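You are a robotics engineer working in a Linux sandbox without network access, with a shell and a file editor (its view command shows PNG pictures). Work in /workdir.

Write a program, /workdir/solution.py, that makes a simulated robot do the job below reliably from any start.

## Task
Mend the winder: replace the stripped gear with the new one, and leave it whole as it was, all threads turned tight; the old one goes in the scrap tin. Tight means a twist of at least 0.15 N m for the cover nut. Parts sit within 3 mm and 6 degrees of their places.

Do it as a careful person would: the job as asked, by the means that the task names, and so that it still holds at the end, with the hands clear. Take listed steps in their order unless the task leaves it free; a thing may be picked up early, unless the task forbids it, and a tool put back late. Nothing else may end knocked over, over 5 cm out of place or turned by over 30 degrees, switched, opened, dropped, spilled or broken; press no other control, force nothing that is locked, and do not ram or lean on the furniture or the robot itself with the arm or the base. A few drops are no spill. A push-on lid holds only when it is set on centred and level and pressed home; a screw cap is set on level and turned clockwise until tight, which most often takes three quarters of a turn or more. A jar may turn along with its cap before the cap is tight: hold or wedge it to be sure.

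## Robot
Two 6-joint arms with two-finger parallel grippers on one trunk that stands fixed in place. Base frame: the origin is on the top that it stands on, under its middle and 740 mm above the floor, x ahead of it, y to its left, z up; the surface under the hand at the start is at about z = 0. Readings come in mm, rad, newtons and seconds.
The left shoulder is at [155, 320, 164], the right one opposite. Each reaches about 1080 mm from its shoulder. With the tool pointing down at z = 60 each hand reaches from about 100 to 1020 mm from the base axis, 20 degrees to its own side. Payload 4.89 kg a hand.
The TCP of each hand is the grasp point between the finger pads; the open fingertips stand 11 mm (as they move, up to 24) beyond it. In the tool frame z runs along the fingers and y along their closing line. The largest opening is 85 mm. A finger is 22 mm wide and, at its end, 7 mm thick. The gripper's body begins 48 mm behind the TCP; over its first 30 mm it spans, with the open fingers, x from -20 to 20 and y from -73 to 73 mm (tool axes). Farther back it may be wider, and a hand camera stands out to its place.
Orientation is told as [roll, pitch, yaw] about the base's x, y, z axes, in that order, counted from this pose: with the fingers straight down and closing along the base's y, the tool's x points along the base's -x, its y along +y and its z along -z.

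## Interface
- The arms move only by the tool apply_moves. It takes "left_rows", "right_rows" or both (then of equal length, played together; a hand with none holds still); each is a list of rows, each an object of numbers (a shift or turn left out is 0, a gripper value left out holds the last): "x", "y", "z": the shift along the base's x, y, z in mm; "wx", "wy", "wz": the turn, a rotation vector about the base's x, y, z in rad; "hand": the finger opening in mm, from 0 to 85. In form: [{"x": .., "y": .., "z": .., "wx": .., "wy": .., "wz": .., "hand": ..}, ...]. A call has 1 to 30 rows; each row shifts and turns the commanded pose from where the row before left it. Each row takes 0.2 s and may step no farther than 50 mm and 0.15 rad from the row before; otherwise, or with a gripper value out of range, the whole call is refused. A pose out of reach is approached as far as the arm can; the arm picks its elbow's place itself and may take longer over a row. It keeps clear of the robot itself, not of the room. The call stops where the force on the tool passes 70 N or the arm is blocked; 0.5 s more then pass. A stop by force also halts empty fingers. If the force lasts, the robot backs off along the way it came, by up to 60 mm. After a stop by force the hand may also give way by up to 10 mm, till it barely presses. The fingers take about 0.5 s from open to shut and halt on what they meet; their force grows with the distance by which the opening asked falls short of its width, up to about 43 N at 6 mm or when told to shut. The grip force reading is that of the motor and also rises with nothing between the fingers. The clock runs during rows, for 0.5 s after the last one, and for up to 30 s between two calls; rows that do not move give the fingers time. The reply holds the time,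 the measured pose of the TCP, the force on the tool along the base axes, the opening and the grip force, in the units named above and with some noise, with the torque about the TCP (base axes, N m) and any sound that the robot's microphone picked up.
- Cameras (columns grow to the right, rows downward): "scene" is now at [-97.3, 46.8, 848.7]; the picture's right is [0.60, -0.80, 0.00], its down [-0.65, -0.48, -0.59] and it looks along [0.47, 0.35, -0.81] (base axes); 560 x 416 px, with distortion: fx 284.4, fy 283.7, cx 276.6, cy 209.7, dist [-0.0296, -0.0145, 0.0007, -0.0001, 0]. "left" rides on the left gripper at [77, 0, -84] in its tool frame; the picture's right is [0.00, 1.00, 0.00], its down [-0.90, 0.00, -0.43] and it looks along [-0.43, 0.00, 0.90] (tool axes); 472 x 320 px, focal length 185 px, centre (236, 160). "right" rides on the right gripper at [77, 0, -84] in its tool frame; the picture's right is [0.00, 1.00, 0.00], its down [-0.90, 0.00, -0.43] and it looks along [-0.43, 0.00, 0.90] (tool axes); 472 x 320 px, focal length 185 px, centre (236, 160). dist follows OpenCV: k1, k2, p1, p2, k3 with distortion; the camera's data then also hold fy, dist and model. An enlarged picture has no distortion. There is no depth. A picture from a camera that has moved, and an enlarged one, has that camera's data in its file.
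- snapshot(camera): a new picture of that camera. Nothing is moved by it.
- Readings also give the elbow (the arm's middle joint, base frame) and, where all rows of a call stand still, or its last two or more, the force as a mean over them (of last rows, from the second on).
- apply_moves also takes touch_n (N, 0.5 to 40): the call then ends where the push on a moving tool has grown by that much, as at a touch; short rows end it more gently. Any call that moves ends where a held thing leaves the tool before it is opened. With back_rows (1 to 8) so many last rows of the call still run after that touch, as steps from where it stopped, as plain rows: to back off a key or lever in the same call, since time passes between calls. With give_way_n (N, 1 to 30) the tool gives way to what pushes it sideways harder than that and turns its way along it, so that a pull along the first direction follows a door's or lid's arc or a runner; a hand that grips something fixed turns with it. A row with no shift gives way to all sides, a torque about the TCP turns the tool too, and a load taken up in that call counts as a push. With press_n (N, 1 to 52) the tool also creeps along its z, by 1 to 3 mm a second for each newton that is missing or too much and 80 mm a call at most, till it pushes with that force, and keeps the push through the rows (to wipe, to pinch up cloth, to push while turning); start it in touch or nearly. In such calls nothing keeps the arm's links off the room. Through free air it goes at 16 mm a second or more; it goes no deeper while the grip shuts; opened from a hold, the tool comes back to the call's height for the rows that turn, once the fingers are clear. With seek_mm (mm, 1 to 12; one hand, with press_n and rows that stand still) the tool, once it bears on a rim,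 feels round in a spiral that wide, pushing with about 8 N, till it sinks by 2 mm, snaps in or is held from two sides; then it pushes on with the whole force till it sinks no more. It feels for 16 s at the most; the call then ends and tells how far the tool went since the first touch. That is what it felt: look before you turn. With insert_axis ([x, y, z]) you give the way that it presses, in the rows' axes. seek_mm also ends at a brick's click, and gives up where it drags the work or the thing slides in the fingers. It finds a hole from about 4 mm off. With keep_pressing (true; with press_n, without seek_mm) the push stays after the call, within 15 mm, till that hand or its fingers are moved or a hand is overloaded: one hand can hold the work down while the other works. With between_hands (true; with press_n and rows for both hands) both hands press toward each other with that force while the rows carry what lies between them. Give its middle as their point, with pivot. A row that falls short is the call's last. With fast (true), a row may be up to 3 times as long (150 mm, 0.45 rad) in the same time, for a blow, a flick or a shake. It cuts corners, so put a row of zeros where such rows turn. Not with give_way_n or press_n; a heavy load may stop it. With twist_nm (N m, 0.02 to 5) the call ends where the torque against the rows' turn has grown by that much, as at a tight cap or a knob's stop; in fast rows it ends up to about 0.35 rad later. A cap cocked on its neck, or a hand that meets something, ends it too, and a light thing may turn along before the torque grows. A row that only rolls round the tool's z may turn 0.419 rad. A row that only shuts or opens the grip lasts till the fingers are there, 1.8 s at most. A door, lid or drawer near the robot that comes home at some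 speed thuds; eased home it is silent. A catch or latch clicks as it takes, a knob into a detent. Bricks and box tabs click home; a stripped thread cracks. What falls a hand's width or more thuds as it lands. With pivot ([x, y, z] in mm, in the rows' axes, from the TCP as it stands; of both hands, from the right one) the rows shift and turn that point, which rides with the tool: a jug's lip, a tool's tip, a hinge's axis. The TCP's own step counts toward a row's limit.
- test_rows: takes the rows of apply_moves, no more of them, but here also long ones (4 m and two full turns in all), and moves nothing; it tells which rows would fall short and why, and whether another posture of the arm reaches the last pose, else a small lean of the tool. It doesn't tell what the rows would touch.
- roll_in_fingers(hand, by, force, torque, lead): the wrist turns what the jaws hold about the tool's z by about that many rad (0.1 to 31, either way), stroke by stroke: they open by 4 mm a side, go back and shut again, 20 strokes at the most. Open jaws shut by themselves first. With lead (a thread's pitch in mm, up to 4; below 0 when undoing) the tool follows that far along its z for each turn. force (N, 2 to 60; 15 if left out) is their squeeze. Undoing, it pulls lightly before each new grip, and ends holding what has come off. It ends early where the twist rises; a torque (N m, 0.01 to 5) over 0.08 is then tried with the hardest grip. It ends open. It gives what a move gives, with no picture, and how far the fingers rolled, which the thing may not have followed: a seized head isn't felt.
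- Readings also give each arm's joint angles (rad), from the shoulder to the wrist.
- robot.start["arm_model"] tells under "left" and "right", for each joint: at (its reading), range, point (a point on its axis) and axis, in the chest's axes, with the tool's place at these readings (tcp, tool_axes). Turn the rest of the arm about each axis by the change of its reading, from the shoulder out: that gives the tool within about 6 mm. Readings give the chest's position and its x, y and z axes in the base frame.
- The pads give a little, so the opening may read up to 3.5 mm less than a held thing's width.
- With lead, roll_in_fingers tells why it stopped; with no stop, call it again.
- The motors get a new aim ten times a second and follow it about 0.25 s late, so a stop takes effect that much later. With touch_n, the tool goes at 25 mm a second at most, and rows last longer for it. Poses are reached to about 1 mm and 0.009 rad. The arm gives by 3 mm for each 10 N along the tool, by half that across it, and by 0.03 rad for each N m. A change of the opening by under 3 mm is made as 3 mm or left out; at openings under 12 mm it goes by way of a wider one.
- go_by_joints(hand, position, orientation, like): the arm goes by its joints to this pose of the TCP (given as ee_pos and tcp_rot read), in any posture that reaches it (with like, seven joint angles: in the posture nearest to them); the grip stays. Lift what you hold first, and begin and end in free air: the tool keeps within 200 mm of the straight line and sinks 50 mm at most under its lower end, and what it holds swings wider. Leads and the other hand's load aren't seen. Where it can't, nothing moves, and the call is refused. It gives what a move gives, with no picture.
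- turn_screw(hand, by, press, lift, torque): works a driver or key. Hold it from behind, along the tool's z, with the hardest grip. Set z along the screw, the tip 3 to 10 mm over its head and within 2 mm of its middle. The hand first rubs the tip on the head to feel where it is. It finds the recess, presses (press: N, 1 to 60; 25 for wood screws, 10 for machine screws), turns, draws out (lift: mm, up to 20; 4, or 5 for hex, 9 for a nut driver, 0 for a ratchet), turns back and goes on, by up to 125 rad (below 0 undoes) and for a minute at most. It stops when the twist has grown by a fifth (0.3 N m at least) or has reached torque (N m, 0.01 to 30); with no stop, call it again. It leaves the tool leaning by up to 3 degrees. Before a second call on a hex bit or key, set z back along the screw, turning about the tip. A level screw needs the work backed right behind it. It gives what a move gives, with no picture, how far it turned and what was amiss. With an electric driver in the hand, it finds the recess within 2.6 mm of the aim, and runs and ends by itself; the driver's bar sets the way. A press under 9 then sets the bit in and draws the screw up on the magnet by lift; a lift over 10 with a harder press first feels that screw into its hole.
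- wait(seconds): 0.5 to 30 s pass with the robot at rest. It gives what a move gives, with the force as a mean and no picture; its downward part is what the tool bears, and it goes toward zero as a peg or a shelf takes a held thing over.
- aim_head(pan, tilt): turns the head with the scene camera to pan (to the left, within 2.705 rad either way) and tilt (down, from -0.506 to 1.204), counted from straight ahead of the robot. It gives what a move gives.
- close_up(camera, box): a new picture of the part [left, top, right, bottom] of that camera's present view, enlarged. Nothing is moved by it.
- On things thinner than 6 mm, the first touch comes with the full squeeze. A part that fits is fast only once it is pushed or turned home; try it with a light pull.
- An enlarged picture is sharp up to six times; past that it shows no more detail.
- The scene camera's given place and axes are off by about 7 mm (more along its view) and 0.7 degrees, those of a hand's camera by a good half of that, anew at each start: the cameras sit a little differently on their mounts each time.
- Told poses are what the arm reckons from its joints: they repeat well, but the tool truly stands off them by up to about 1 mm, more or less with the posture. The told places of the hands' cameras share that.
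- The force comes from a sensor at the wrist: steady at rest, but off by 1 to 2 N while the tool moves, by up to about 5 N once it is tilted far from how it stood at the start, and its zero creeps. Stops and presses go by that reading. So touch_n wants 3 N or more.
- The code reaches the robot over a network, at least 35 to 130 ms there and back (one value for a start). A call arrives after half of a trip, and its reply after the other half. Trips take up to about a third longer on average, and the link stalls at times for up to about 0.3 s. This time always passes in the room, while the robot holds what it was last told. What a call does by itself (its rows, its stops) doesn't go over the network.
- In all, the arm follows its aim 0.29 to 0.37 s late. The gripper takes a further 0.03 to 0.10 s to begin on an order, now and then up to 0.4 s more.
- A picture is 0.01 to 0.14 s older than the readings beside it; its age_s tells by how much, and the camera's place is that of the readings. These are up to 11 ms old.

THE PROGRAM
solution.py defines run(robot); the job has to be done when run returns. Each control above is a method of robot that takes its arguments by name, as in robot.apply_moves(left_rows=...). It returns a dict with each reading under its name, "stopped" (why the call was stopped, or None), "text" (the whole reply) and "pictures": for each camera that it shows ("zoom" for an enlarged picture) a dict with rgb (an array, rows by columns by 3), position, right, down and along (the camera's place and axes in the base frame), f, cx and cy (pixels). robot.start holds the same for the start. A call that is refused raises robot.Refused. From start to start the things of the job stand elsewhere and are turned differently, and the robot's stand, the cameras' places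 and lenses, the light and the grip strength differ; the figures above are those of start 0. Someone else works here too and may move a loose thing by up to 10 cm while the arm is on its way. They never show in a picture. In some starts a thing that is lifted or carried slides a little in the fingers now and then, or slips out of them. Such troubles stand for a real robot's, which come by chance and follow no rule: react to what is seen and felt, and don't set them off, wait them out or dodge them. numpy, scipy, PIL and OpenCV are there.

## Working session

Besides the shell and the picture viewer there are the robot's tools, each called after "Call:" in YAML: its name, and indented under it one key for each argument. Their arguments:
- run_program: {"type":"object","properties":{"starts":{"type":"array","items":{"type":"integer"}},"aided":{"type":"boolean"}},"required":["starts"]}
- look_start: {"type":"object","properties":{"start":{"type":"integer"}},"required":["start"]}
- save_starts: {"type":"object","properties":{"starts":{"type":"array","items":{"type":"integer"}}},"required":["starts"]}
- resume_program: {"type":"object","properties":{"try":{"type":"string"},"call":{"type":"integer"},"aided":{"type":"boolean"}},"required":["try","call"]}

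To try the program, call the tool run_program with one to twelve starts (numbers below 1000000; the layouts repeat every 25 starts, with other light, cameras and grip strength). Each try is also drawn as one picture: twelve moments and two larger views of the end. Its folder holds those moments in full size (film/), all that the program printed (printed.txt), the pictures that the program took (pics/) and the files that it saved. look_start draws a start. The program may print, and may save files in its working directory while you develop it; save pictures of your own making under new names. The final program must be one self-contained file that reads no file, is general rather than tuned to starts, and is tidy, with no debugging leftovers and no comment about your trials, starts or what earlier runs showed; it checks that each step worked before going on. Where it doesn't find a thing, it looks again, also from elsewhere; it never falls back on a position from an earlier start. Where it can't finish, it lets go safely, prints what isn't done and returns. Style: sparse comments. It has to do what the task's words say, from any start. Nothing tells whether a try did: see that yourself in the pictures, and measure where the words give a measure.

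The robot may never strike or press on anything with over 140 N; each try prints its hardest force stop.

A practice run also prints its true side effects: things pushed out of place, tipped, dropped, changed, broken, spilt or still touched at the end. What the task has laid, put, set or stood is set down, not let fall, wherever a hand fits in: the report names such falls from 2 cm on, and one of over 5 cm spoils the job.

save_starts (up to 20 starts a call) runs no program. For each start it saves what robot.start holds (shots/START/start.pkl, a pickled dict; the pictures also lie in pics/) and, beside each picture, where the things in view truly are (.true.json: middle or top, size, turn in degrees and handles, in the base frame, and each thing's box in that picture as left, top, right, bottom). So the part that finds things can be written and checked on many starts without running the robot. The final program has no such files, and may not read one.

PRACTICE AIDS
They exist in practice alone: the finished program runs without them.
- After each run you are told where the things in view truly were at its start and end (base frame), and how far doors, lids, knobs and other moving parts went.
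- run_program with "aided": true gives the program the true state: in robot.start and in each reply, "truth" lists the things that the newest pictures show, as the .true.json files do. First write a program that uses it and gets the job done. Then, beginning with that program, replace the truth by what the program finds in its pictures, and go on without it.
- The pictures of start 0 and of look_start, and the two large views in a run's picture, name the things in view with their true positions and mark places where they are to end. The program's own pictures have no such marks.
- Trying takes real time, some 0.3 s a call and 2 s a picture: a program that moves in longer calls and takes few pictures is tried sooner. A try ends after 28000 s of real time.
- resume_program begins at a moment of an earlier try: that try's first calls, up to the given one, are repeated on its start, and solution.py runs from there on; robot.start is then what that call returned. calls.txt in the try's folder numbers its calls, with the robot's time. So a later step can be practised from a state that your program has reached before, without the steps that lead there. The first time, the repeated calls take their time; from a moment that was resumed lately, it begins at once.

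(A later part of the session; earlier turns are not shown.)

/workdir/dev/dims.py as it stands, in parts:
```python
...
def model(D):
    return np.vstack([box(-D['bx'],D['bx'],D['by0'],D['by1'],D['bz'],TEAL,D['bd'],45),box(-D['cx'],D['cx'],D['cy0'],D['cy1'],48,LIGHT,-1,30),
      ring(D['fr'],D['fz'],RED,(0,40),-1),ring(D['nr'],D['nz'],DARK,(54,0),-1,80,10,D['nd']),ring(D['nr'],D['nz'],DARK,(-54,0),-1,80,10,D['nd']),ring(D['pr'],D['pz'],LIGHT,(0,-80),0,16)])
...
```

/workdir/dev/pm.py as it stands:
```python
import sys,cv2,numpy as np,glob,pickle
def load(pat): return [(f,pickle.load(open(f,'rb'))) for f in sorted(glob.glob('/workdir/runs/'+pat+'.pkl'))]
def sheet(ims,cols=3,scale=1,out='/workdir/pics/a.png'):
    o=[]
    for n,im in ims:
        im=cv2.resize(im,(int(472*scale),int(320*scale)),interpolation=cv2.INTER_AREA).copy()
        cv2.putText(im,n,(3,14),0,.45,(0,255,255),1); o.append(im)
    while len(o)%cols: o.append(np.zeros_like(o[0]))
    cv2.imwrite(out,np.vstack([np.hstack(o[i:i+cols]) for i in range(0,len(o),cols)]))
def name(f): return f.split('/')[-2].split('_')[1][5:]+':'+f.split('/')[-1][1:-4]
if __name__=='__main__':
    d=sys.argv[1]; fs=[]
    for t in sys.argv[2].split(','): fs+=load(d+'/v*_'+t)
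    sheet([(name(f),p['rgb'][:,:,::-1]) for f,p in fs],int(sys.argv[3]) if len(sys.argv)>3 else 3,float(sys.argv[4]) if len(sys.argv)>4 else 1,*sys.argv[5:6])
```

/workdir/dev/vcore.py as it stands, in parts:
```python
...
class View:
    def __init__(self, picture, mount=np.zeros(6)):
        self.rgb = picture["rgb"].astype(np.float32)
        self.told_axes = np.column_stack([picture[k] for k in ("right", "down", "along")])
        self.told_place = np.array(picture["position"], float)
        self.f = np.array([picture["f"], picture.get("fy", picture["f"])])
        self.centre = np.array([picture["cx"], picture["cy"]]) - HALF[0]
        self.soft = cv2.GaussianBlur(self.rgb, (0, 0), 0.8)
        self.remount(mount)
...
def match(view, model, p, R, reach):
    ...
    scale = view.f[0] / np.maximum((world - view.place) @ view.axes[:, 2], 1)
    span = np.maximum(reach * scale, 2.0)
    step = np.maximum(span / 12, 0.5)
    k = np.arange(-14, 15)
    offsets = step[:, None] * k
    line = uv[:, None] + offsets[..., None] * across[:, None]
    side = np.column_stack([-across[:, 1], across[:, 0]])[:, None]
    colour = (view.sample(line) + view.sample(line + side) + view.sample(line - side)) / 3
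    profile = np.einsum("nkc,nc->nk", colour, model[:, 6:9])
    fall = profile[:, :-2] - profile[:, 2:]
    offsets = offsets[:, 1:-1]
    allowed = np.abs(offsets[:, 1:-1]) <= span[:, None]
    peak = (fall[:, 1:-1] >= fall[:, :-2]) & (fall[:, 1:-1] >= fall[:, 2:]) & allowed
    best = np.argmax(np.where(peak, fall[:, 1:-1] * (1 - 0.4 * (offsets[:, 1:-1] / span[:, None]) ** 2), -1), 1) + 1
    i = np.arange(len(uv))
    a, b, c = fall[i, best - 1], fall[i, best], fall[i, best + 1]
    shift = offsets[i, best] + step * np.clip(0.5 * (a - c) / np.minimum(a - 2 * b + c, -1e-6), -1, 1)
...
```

```bash
cd /workdir; cat > dev/v2.py <<'E'
import math
import cv2
import numpy as np
from scipy.spatial import cKDTree
from scipy.spatial.transform import Rotation

UP = np.array([0.0, 0.0, 1.0])
DOWN = np.diag([-1.0, 1.0, -1.0])
TEAL, RED, AMBER = (-1, 0.3, 0.7), (1, -1, 0), (1, 0, -1)
LIGHT, DARK, WHITE = (0.3, 0.35, 0.35), (-0.33, -0.33, -0.33), (0, 0.2, 0.8)

def turn(vector):
    return Rotation.from_rotvec(vector).as_matrix()

def pose(place=(0, 0, 0), axes=np.eye(3)):
    m = np.eye(4)
    m[:3, :3], m[:3, 3] = axes, place
    return m

def flat(x, y, z=0.0, yaw=0.0):
    return pose((x, y, z), turn(UP * yaw))

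def put(frame, points):
    return np.asarray(points, float) @ frame[:3, :3].T + frame[:3, 3]

def yaw_of(frame):
    return math.atan2(frame[1, 0] - frame[0, 1], frame[0, 0] + frame[1, 1])

def tilt_of(frame):
    return math.acos(min(1.0, max(-1.0, frame[2, 2])))

def fingertip(gap):
    return math.sqrt(57.1 ** 2 - (gap / 2 - 4.9) ** 2) - 32.7

def hand_blocks(gap):
    """Corners of the convex pieces of the gripper in the tool frame."""
    g, t = gap / 2, fingertip(gap)
    pieces = [(11, [(g, t), (g + 7.5, t), (g + 7.5, t - 38), (g, t - 38)]),
              (8, [(g + 7, t - 19), (g + 15, t - 22), (g + 27, t - 44), (g + 27, t - 56), (g + 2, t - 56), (g + 2, t - 36)]),
              (19.5, [(g + 2, t - 47), (g + 14, t - 45), (g + 14, t - 57), (19, -82), (7, -76)]),
              (12, [(g + 19, t - 40), (g + 31, t - 42), (g + 36, -70), (g + 30, -85), (25, -85)])]
    blocks = [np.array([(x, side * y, z) for x in (-w, w) for y, z in corners]) for w, corners in pieces for side in (-1, 1)]
    return blocks + [np.array([(x, y, z) for x in (-19, 19) for y in (-36, 36) for z in (-64, -90)], float)]

class View:
    def __init__(self, picture, mount=np.zeros(6), tool=None, gap=85.0):
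        self.rgb = picture["rgb"].astype(np.float32)
        self.told = pose(picture["position"], np.column_stack([picture[k] for k in ("right", "down", "along")]))
        self.f = np.array([picture["f"], picture.get("fy", picture["f"])])
        self.centre = np.array([picture["cx"], picture["cy"]]) - 0.5
        self.soft = cv2.GaussianBlur(self.rgb, (0, 0), 0.8)
        self.tool, self.gap = tool, gap
        self.remount(mount)
    def remount(self, mount):
        self.frame = self.told @ pose(mount[3:], turn(mount[:3]))
        self.place, self.axes = self.frame[:3, 3], self.frame[:3, :3]
        self.hidden = np.zeros(self.rgb.shape[:2], np.uint8)
        if self.tool is not None:
            for block in hand_blocks(self.gap):
                self.paint(self.hidden, put(self.tool, block))
    def paint(self, mask, points):
        corners = np.clip(self.project(points), -5000, 5000).round().astype(np.int32)
        cv2.fillConvexPoly(mask, cv2.convexHull(corners), 1)
    def project(self, points):
        q = (points - self.place) @ self.axes
        return q[..., :2] / np.maximum(q[..., 2:], 1.0) * self.f + self.centre
    def hit(self, pixels, z):
        q = (np.asarray(pixels, float) - self.centre) / self.f
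        ray = np.concatenate([q, np.ones_like(q[..., :1])], -1) @ self.axes.T
        return self.place + ray * (z - self.place[2]) / np.minimum(ray[..., 2:], -1e-3)
    def sample(self, pixels):
        p = pixels.astype(np.float32)
        return cv2.remap(self.soft, p[..., 0], p[..., 1], cv2.INTER_LINEAR, borderMode=cv2.BORDER_REPLICATE)
    def shows(self, pixels):
        p = pixels.astype(np.float32)
        return cv2.remap(self.hidden, p[..., 0], p[..., 1], cv2.INTER_NEAREST, borderValue=1) == 0

def edges(points, normals, tint, drop, blur):
    """Rows of: point, outward normal, colour weights, wall height below the point (-1: skip the near side), blur."""
    n = len(points)
    return np.column_stack([points, normals, np.tile(tint, (n, 1)), np.full(n, drop), np.full(n, blur)])

def ring(radius, z, tint, at=(0, 0), drop=0.0, n=60, lobes=0, depth=0.0, blur=0.0):
    a = np.arange(n) * 2 * np.pi / n
    r = radius + depth * np.cos(lobes * a)
    b = a + np.arctan(depth * lobes * np.sin(lobes * a) / r)
    points = np.column_stack([at[0] + r * np.cos(a), at[1] + r * np.sin(a), np.full(n, z)])
    return edges(points, np.column_stack([np.cos(b), np.sin(b), np.zeros(n)]), tint, drop, blur)

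def box(x0, x1, y0, y1, z, tint, drop=0.0, n=30, margin=4.0):
    sides = []
    for a, b, normal in (((x0, y0), (x1, y0), (0, -1)), ((x0, y1), (x1, y1), (0, 1)),
                         ((x0, y0), (x0, y1), (-1, 0)), ((x1, y0), (x1, y1), (1, 0))):
        a, b = np.array([*a, z], float), np.array([*b, z], float)
        length = np.linalg.norm(b - a)
        t = np.linspace(margin, length - margin, n)[:, None] / length
        sides.append(edges(a + t * (b - a), np.tile([*normal, 0], (n, 1)), tint, drop, 0.0))
    return np.vstack(sides)

def outline(model, frame, view):
    """The model's edge points as this view sees them: world points, pixels, outward pixel normals, px per mm, usable."""
    points, normals, drop = put(frame, model[:, :3]), model[:, 3:6] @ frame[:3, :3].T, model[:, 9]
    facing = np.sum((view.place - points) * normals, 1) > 0
    points = points - np.outer(facing * np.maximum(drop, 0), frame[:3, 2])
    uv = view.project(points)
    along = view.project(points + np.cross(frame[:3, 2], normals) * 0.2) - uv
    across = along[:, ::-1] * (1, -1) / (np.linalg.norm(along, axis=1, keepdims=True) + 1e-9)
    across *= np.sign(np.sum((view.project(points + normals * 0.2) - uv) * across, 1))[:, None]
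    scale = view.f[0] / np.maximum((points - view.place) @ view.axes[:, 2], 1)
    margin = (2 + scale)[:, None, None] * across[:, None] * np.array([-1, 0, 1])[:, None]
    return points, uv, across, scale, view.shows(uv[:, None] + margin).all(1) & ~(facing & (drop < 0))

def match(model, frame, view, reach):
    """Looks across each model edge for the picture's edge: points, slopes per mm, misses in mm, weights, usable."""
    points, uv, across, scale, usable = outline(model, frame, view)
    blur = model[:, 10] * scale
    span = np.maximum(reach * scale, 2.0)
    step = np.maximum(np.maximum(span / 12, 0.5), blur / 4)
    offsets = step[:, None] * np.arange(-16, 17)
    line = uv[:, None] + offsets[..., None] * across[:, None]
    side = (across[:, ::-1] * (-1, 1) * np.maximum(blur / 2, 0.5)[:, None])[:, None]
    colour = np.mean([view.sample(line + k * side) for k in (-2, -1, 0, 1, 2)], 0)
    profile = np.einsum("nkc,nc->nk", colour, model[:, 6:9]).astype(np.float32)
    wide = blur > 0
    if wide.any():
        profile[wide] = cv2.GaussianBlur(profile[wide], (0, 1), 3)
    fall, offsets = profile[:, :-2] - profile[:, 2:], offsets[:, 2:-2]
    clear = view.shows(line)
    peak = (fall[:, 1:-1] >= np.maximum(fall[:, :-2], fall[:, 2:])) & (np.abs(offsets) <= span[:, None]) & clear[:, :-4] & clear[:, 4:]
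    best = np.argmax(np.where(peak, fall[:, 1:-1] * (1 - 0.4 * (offsets / span[:, None]) ** 2), -1), 1)
    i = np.arange(len(uv))
    a, b, c = fall[i, best], fall[i, best + 1], fall[i, best + 2]
    shift = offsets[i, best] + step * np.clip(0.5 * (a - c) / np.minimum(a - 2 * b + c, -1e-6), -1, 1)
    strength = peak[i, best] * b / np.where(wide, 0.6, np.minimum(2 * step, 2.5))
    q = (points - view.place) @ view.axes
    slope = np.column_stack([across, -np.sum(across * q[:, :2], 1) / np.maximum(q[:, 2], 1)]) @ view.axes.T
    weight = usable * (strength > 2) * np.minimum(strength / 8, 1) * np.minimum(scale / 1.5, 1) ** 2 / (1 + model[:, 10])
    return points, slope, shift / scale, weight, usable

def fit(model, frame, views, spread, reaches, mount=None):
    """Moves the frame, within `spread` (mm and rad, own axes), and the camera mount if given, until the edges agree.

    Returns the frame, the share of the visible edges that were found, and the share that is visible."""
    moved = np.zeros(12)
    prior = 1 / np.maximum(np.r_[spread, MOUNT_SPREAD * (mount is not None)], 1e-6) ** 2
    if mount is not None:
        moved[6:] = mount
    for reach in reaches:
        slopes, misses, weights, seen = [], [], [], []
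        for view in views:
            points, slope, miss, weight, usable = match(model, frame, view, reach)
            own = np.hstack([slope @ frame[:3, :3], np.cross(points - frame[:3, 3], slope) @ frame[:3, :3]])
            camera = -np.hstack([np.cross(points - view.place, slope) @ view.axes, slope @ view.axes])
            slopes.append(np.hstack([own, camera])), misses.append(miss), weights.append(weight), seen.append(usable)
        J, miss, weight, seen = map(np.concatenate, (slopes, misses, weights, seen))
        step = np.zeros(12)
        for width in (reach, reach / 2, reach / 3, reach / 4):
            w = weight / (1 + ((miss - J @ step) / width) ** 2) ** 2 / max(0.7, reach / 3) ** 2
            step = np.linalg.solve((J.T * w) @ J + np.diag(prior), (J.T * w) @ miss - prior * moved)
        moved += step
        frame = frame @ pose(step[:3], turn(step[3:6]))
        if mount is not None:
            mount[:] = moved[6:]
            for view in views:
                view.remount(mount)
    found = (weight > 0) & (np.abs(miss - J @ step) < 0.6 * reaches[-1])
    return frame, found.sum() / max(seen.sum(), 1), seen.mean()

MOUNT_SPREAD = np.array([0.012, 0.012, 0.012, 5, 5, 5])
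E
cat > dev/dv.py <<'E'
import sys; sys.path.insert(0,'/workdir/dev')
from pm import *
import numpy as np, cv2
from scipy.spatial.transform import Rotation
np.set_printoptions(precision=2,suppress=True,linewidth=200)
def mk(M,p,mount=np.zeros(6)):
    v=M.View(p,mount,M.pose(p['tcp'],Rotation.from_euler('xyz',p['rpy']).as_matrix()@M.DOWN),float(p['gap'])); v.p=p; return v
def draw(M,v,items,reach=1.2,mask=True):
    im=cv2.resize(v.rgb[:,:,::-1].astype(np.uint8),None,fx=2,fy=2,interpolation=cv2.INTER_CUBIC)
    if mask:
        c,_=cv2.findContours(cv2.resize(v.hidden,None,fx=2,fy=2),cv2.RETR_LIST,cv2.CHAIN_APPROX_SIMPLE); cv2.drawContours(im,c,-1,(255,0,255),1)
    for m,f in items:
        pts,sl,miss,w,us=M.match(m,f,v,reach)
        for u,o,s in zip(v.project(pts),(w>0)&(abs(miss)<.6*reach),us):
            if s: cv2.circle(im,(int((u[0]*2+.5)*16),int((u[1]*2+.5)*16)),20,(0,255,0) if o else (0,0,255),-1,cv2.LINE_AA,4)
    return im
def tr(p,name): return [t for t in p['truth'] if t['name']==name and 'centre' in t]
E
cat > dev/t1.py <<'E'
from dv import *; import v2 as M; from v2 import *
W=np.vstack([box(-69.4,69.4,-149.7,89.9,17.5,TEAL,16,45),box(-67.8,67.8,-21.1,55.7,48,LIGHT,-1,30),ring(27.7,57,RED,(0,40),-1),ring(13.3,66.4,DARK,(54,0),-1,80,10,.42),ring(13.3,66.4,DARK,(-54,0),-1,80,10,.42),ring(2.8,41,LIGHT,(0,-80),0,16)])
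S={0:(310,250),1:(310,200),2:(260,250),4:(310,200)}
MO={}
for s in S:
    V=[mk(M,p) for f,p in load(f'010_start{s}/v00[1-8]*')]; mo=np.zeros(6)
    f,q,vis=fit(W,flat(S[s][0]+3,S[s][1]-4),V,[20,20,0,0,0,.2],[12,8,6,4,3,2,1.5,1.2,1.2],mo); MO[s]=mo
    print(s,f[:3,3],round(yaw_of(f),4),round(q,2),round(vis,2),np.degrees(mo[:3]),mo[3:])
    print('   ',np.array([np.r_[fit(W,f,[v],[5,5,0,0,0,.05],[2,1.2,1.2])[0][:2,3]-f[:2,3]] for v in V]).T)
pickle.dump(MO,open('/workdir/dev/mo.pkl','wb'))
ims=[]
for t in ('survey0','cover','hold','nutheldz','oldheldz','coreset'):
    f,p=load('010_start1/v*_'+t)[0]; ims.append((t,draw(M,mk(M,p,MO[1]),[])))
sheet(ims,3,1.15)
E
python3 dev/t1.py
```

```text
0 [310.18 249.87  -0.  ] 0.0115 0.64 0.79 [-0.17 -0.34 -0.85] [ 5.13  1.2  -6.51]
    [[-0.17  0.01  0.16  0.02 -0.11 -0.07  0.03  0.1 ]
 [-0.3   0.39  0.19  0.08 -0.03 -0.01 -0.   -0.1 ]]
1 [310.27 199.97  -0.  ] 0.0085 0.68 0.79 [-0.25 -0.19 -0.89] [ 0.58 -1.   -8.53]
    [[-0.08 -0.16 -0.02 -0.09  0.06  0.14 -0.13 -0.08]
 [-0.61 -0.17 -0.12 -0.08 -0.02  0.03  0.11  0.07]]
2 [260.34 249.76  -0.  ] 0.0088 0.68 0.79 [-0.31  0.18 -0.  ] [-1.51 -2.01 -2.87]
    [[ 0.12 -0.02  0.06 -0.06 -0.03  0.05 -0.02  0.01]
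 [-0.42 -0.12 -0.02  0.02 -0.06 -0.01  0.15  0.  ]]
4 [310.11 199.75  -0.  ] 0.0132 0.61 0.77 [-0.25 -0.94 -0.93] [-3.73  1.51  0.88]
    [[-0.37  0.69 -0.03 -0.01  0.04 -0.02 -0.05  0.04]
 [ 0.13  0.65 -0.02  0.03 -0.01 -0.02  0.18 -0.06]]
```

View /workdir/pics/a.png

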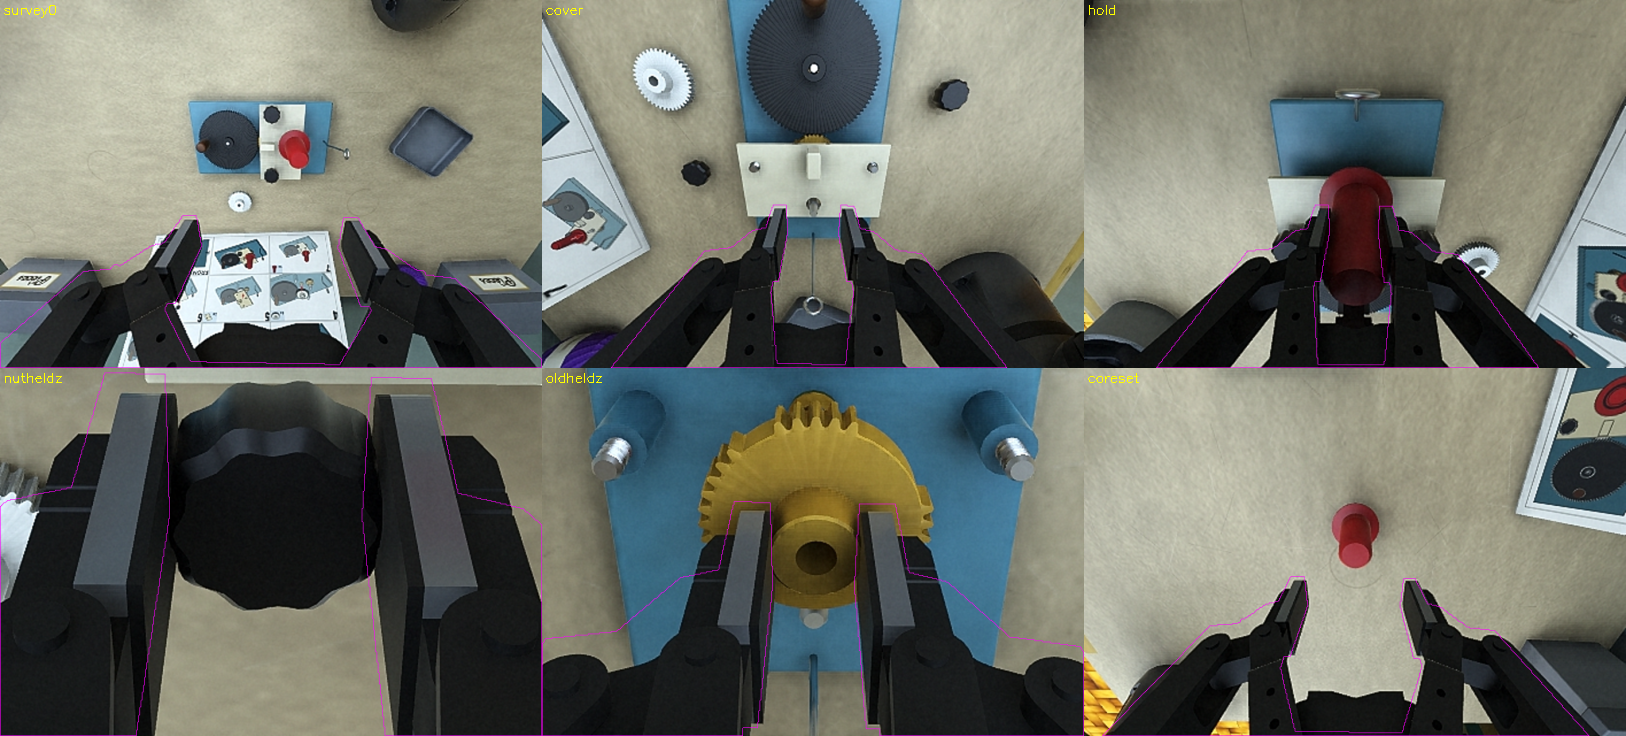

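```bash
cd /workdir; python3 - <<'E'
import re
s=open('dev/v2.py').read()
s=s.replace('''def box(x0, x1, y0, y1, z, tint, drop=0.0, n=30, margin=4.0):
    sides = []
    for a, b, normal in (((x0, y0), (x1, y0), (0, -1)), ((x0, y1), (x1, y1), (0, 1)),
                         ((x0, y0), (x0, y1), (-1, 0)), ((x1, y0), (x1, y1), (1, 0))):
        a, b = np.array([*a, z], float), np.array([*b, z], float)
        length = np.linalg.norm(b - a)
        t = np.linspace(margin, length - margin, n)[:, None] / length
        sides.append(edges(a + t * (b - a), np.tile([*normal, 0], (n, 1)), tint, drop, 0.0))
    return np.vstack(sides)
''','''def line(a, b, z, normal, tint, drop=0.0, n=30):
    return edges(np.linspace((*a, z), (*b, z), n), np.tile([*normal, 0], (n, 1)), tint, drop, 0.0)

def box(x0, x1, y0, y1, z, tint, drop=0.0, n=30, m=4.0):
    return np.vstack([line((x0 + m, y), (x1 - m, y), z, (0, out), tint, drop, n) for y, out in ((y0, -1), (y1, 1))]
                     + [line((x, y0 + m), (x, y1 - m), z, (out, 0), tint, drop, n) for x, out in ((x0, -1), (x1, 1))])
''')
s=s.replace("def outline(model, frame, view):","def outline(model, frame, view, masked=True):")
open('dev/v2.py','w').write(s)
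E
cat > dev/t2.py <<'E'
from dv import *; import v2 as M; from v2 import *
S={0:(310,250),1:(310,200),2:(260,250),4:(310,200)}
D0=dict(bx=69.4,by0=-149.7,by1=89.9,bz=17.5,bd=16,cx=67.8,cy0=-21.1,cy1=55.7,cz=48,fr=27.7,fz=57,nr=13.3,nd=.42,nz=66.4,pr=2.8,pz=41,ft=0,fi=0,fo=7,fw=11,ft2=0)
def model(D): return np.vstack([box(-D['bx'],D['bx'],D['by0'],D['by1'],D['bz'],TEAL,D['bd'],45),box(-D['cx'],D['cx'],D['cy0'],D['cy1'],D['cz'],LIGHT,-1,30),
      ring(D['fr'],D['fz'],RED,(0,40),-1),ring(D['nr'],D['nz'],DARK,(54,0),-1,80,10,D['nd']),ring(D['nr'],D['nz'],DARK,(-54,0),-1,80,10,D['nd']),ring(D['pr'],D['pz'],LIGHT,(0,-80),0,16)])
PAD=pose(axes=np.array([[0,0,1],[1,0,0],[0,1,0.]]))
def pads(D,gap):
    g,t=gap/2+D['fi'],fingertip(gap)+D['ft']; o=[]
    for s in(-1,1):
        o+=[line((s*(g+1.5),t),(s*(g+D['fo']-1),t),D['fw'],(0,1),DARK,0,6),line((s*g,t-3),(s*g,t-30),-D['fw'],(-s,0),DARK,0,10),line((s*(g+D['fo']),t-2),(s*(g+D['fo']),t-10),D['fw'],(s,0),DARK,0,6)]
    return np.vstack(o)
import copy
V={s:[mk(M,p) for f,p in load(f'010_start{s}/v00[1-8]*')] for s in S}
keys=list(D0); MO=pickle.load(open('/workdir/dev/mo.pkl','rb'))
fixyaw=float(sys.argv[1]); fingers=float(sys.argv[2])
x=np.r_[np.concatenate([np.r_[MO[s],S[s],0,0] for s in S]),[D0[k] for k in keys]]; x0=x.copy()
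for i in range(4): x0[10*i:10*i+6]=0
sig=np.r_[np.tile([.01,.01,.01,5,5,5,5,5,.3,fixyaw],4),np.full(len(keys),1.5)]
sig[40+keys.index('cz')]=.01; sig[40+keys.index('fw')]=.01
for reach in [4,3,3,2,2,1.5,1.5,1.2,1.2,1,1]:
    D=dict(zip(keys,x[40:])); J=[];E=[];Wt=[];lab=[]
    for i,s in enumerate(S):
        a=x[10*i:10*i+10]; f=flat(*a[6:10])
        for k,v in enumerate(V[s]):
            v.remount(a[:6]); u=copy.copy(v); u.hidden=v.hidden*0
            for mf,fr,vv,own in ((model,f,v,1),(lambda D:pads(D,v.gap),v.tool@PAD,u,0)):
                if not own and (v.f[0]>200 or not fingers): continue
                pts,sl,miss,w,us=match(mf(D),fr,vv,reach); j=np.zeros((len(pts),len(x)))
                j[:,10*i:10*i+6]=-np.hstack([np.cross(pts-v.place,sl)@v.axes,sl@v.axes])
                if own: j[:,10*i+6:10*i+9]=sl; j[:,10*i+9]=np.cross(pts-fr[:3,3],sl)[:,2]
                for n,key in enumerate(keys):
                    j[:,40+n]=np.sum((outline(mf(dict(D,**{key:D[key]+.01})),fr,vv)[0]-pts).clip(-.02,.02)*sl,1)*100
                J.append(j);E.append(miss);Wt.append(w); lab.append(np.column_stack([np.full(len(w),i),np.full(len(w),k),np.arange(len(w))+(0 if own else 1000)]))
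    J,E,Wt,lab=map(np.concatenate,(J,E,Wt,lab)); st=np.zeros(len(x))
    for wd in (reach,reach/2,reach/3,reach/4):
        w=Wt/(1+((E-J@st)/wd)**2)**2/.5
        st=np.linalg.solve((J.T*w)@J+np.diag(sig**-2),(J.T*w)@E-(x-x0)/sig**2)
    x+=st
r=E-J@st; ok=Wt>0
o=x[:40].reshape(4,10).copy(); o[:,[0,1,2,9]]*=57.3; print(o); print({k:round(float(v),2) for k,v in zip(keys,x[40:])})
print('med',np.array([[np.median(abs(r[ok&(lab[:,0]==i)&(lab[:,1]==k)])) for k in range(8)] for i in range(4)]))
for n,a,b in (('base',0,180),('cover',180,300),('flange',300,360),('nuts',360,520),('pin',520,536),('pads',1000,2000)):
    m=ok&(lab[:,2]>=a)&(lab[:,2]<b); print(n,m.sum(),np.median(abs(r[m])).round(2) if m.any() else '',end='; ')
print()
pickle.dump({s:x[10*i:10*i+6] for i,s in enumerate(S)},open('/workdir/dev/mo2.pkl','wb'))
i=1;a=x[10*i:10*i+10]; D=dict(zip(keys,x[40:]))
ims=[]
for k in (3,5,7,4):
    v=V[1][k]; u=copy.copy(v); u.hidden=v.hidden*0; ims.append(('',draw(M,u,[(model(D),flat(*a[6:10])),(pads(D,v.gap),v.tool@PAD)],1,False)))
sheet(ims,2,1.7)
E
python3 dev/t2.py 1e-5 0; python3 dev/t2.py .1 0;  python3 dev/t2.py .1 1
```

```text
[[ -0.13  -0.28  -0.14   4.     1.15  -5.89 310.16 249.86  -0.02   0.  ]
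 [ -0.15  -0.07  -0.35  -0.56  -0.9   -7.76 310.21 199.94  -0.02   0.  ]
 [ -0.22   0.29   0.57  -2.63  -1.99  -2.18 260.31 249.74  -0.    -0.  ]
 [ -0.23  -0.89  -0.12  -4.88   1.2    1.49 310.1  199.78   0.     0.  ]]
{'bx': 69.27, 'by0': -149.21, 'by1': 89.7, 'bz': 16.09, 'bd': 16.07, 'cx': 67.78, 'cy0': -21.06, 'cy1': 55.77, 'cz': 48.0, 'fr': 27.71, 'fz': 56.52, 'nr': 13.3, 'nd': 0.46, 'nz': 65.78, 'pr': 2.8, 'pz': 40.41, 'ft': 0.0, 'fi': 0.0, 'fo': 7.0, 'fw': 11.0, 'ft2': 0.0}
med [[0.57 0.44 0.27 0.09 0.15 0.09 0.17 0.1 ]
 [0.37 0.69 0.14 0.11 0.09 0.11 0.16 0.12]
 [0.29 0.57 0.15 0.06 0.13 0.07 0.14 0.07]
 [0.61 0.46 0.19 0.1  0.15 0.09 0.18 0.1 ]]
base 2913 0.17; cover 2505 0.19; flange 1074 0.17; nuts 2924 0.13; pin 509 0.13; pads 0 ; 
[[ -0.14  -0.19  -0.39   3.98   1.08  -5.95 310.16 249.84  -0.02   0.27]
 [ -0.17  -0.07  -0.4   -0.52  -0.94  -7.84 310.21 199.94  -0.02   0.05]
 [ -0.23   0.29   0.53  -2.59  -1.99  -2.24 260.31 249.74  -0.     0.03]
 [ -0.24  -0.79  -0.41  -4.92   1.21   1.45 310.11 199.76   0.     0.3 ]]
{'bx': 69.25, 'by0': -149.23, 'by1': 89.67, 'bz': 16.22, 'bd': 16.06, 'cx': 67.79, 'cy0': -21.09, 'cy1': 55.77, 'cz': 48.0, 'fr': 27.71, 'fz': 56.57, 'nr': 13.3, 'nd': 0.46, 'nz': 65.84, 'pr': 2.81, 'pz': 40.51, 'ft': 0.0, 'fi': 0.0, 'fo': 7.0, 'fw': 11.0, 'ft2': 0.0}
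med [[0.5  0.48 0.25 0.09 0.14 0.08 0.18 0.1 ]
 [0.34 0.65 0.14 0.11 0.09 0.11 0.16 0.11]
 [0.28 0.56 0.15 0.06 0.13 0.07 0.15 0.07]
 [0.61 0.39 0.2  0.08 0.13 0.08 0.2  0.09]]
base 2911 0.17; cover 2509 0.19; flange 1075 0.17; nuts 2924 0.13; pin 509 0.13; pads 0 ; 
[[ -0.05  -0.2   -0.28   3.87   1.5   -5.81 310.15 249.85   0.11   0.17]
 [ -0.24  -0.06  -0.45  -0.47  -1.44  -7.58 310.22 199.94  -0.17   0.11]
 [ -0.27   0.3    0.49  -2.57  -2.26  -2.06 260.32 249.74  -0.04   0.07]
 [ -0.22  -0.86  -0.14  -4.98   1.16   1.64 310.1  199.78  -0.03   0.03]]
{'bx': 69.25, 'by0': -149.2, 'by1': 89.74, 'bz': 16.03, 'bd': 15.98, 'cx': 67.74, 'cy0': -21.05, 'cy1': 55.74, 'cz': 48.0, 'fr': 27.7, 'fz': 56.36, 'nr': 13.29, 'nd': 0.46, 'nz': 65.67, 'pr': 2.8, 'pz': 40.31, 'ft': -2.11, 'fi': 0.29, 'fo': 6.33, 'fw': 11.0, 'ft2': 0.0}
med [[0.39 0.45 0.26 0.11 0.16 0.08 0.19 0.1 ]
 [0.26 0.49 0.16 0.12 0.11 0.11 0.15 0.12]
 [0.28 0.51 0.15 0.06 0.14 0.07 0.14 0.07]
 [0.56 0.48 0.17 0.1  0.15 0.1  0.19 0.09]]
base 2908 0.17; cover 2505 0.19; flange 1078 0.17; nuts 2922 0.13; pin 509 0.13; pads 770 0.21; 
```

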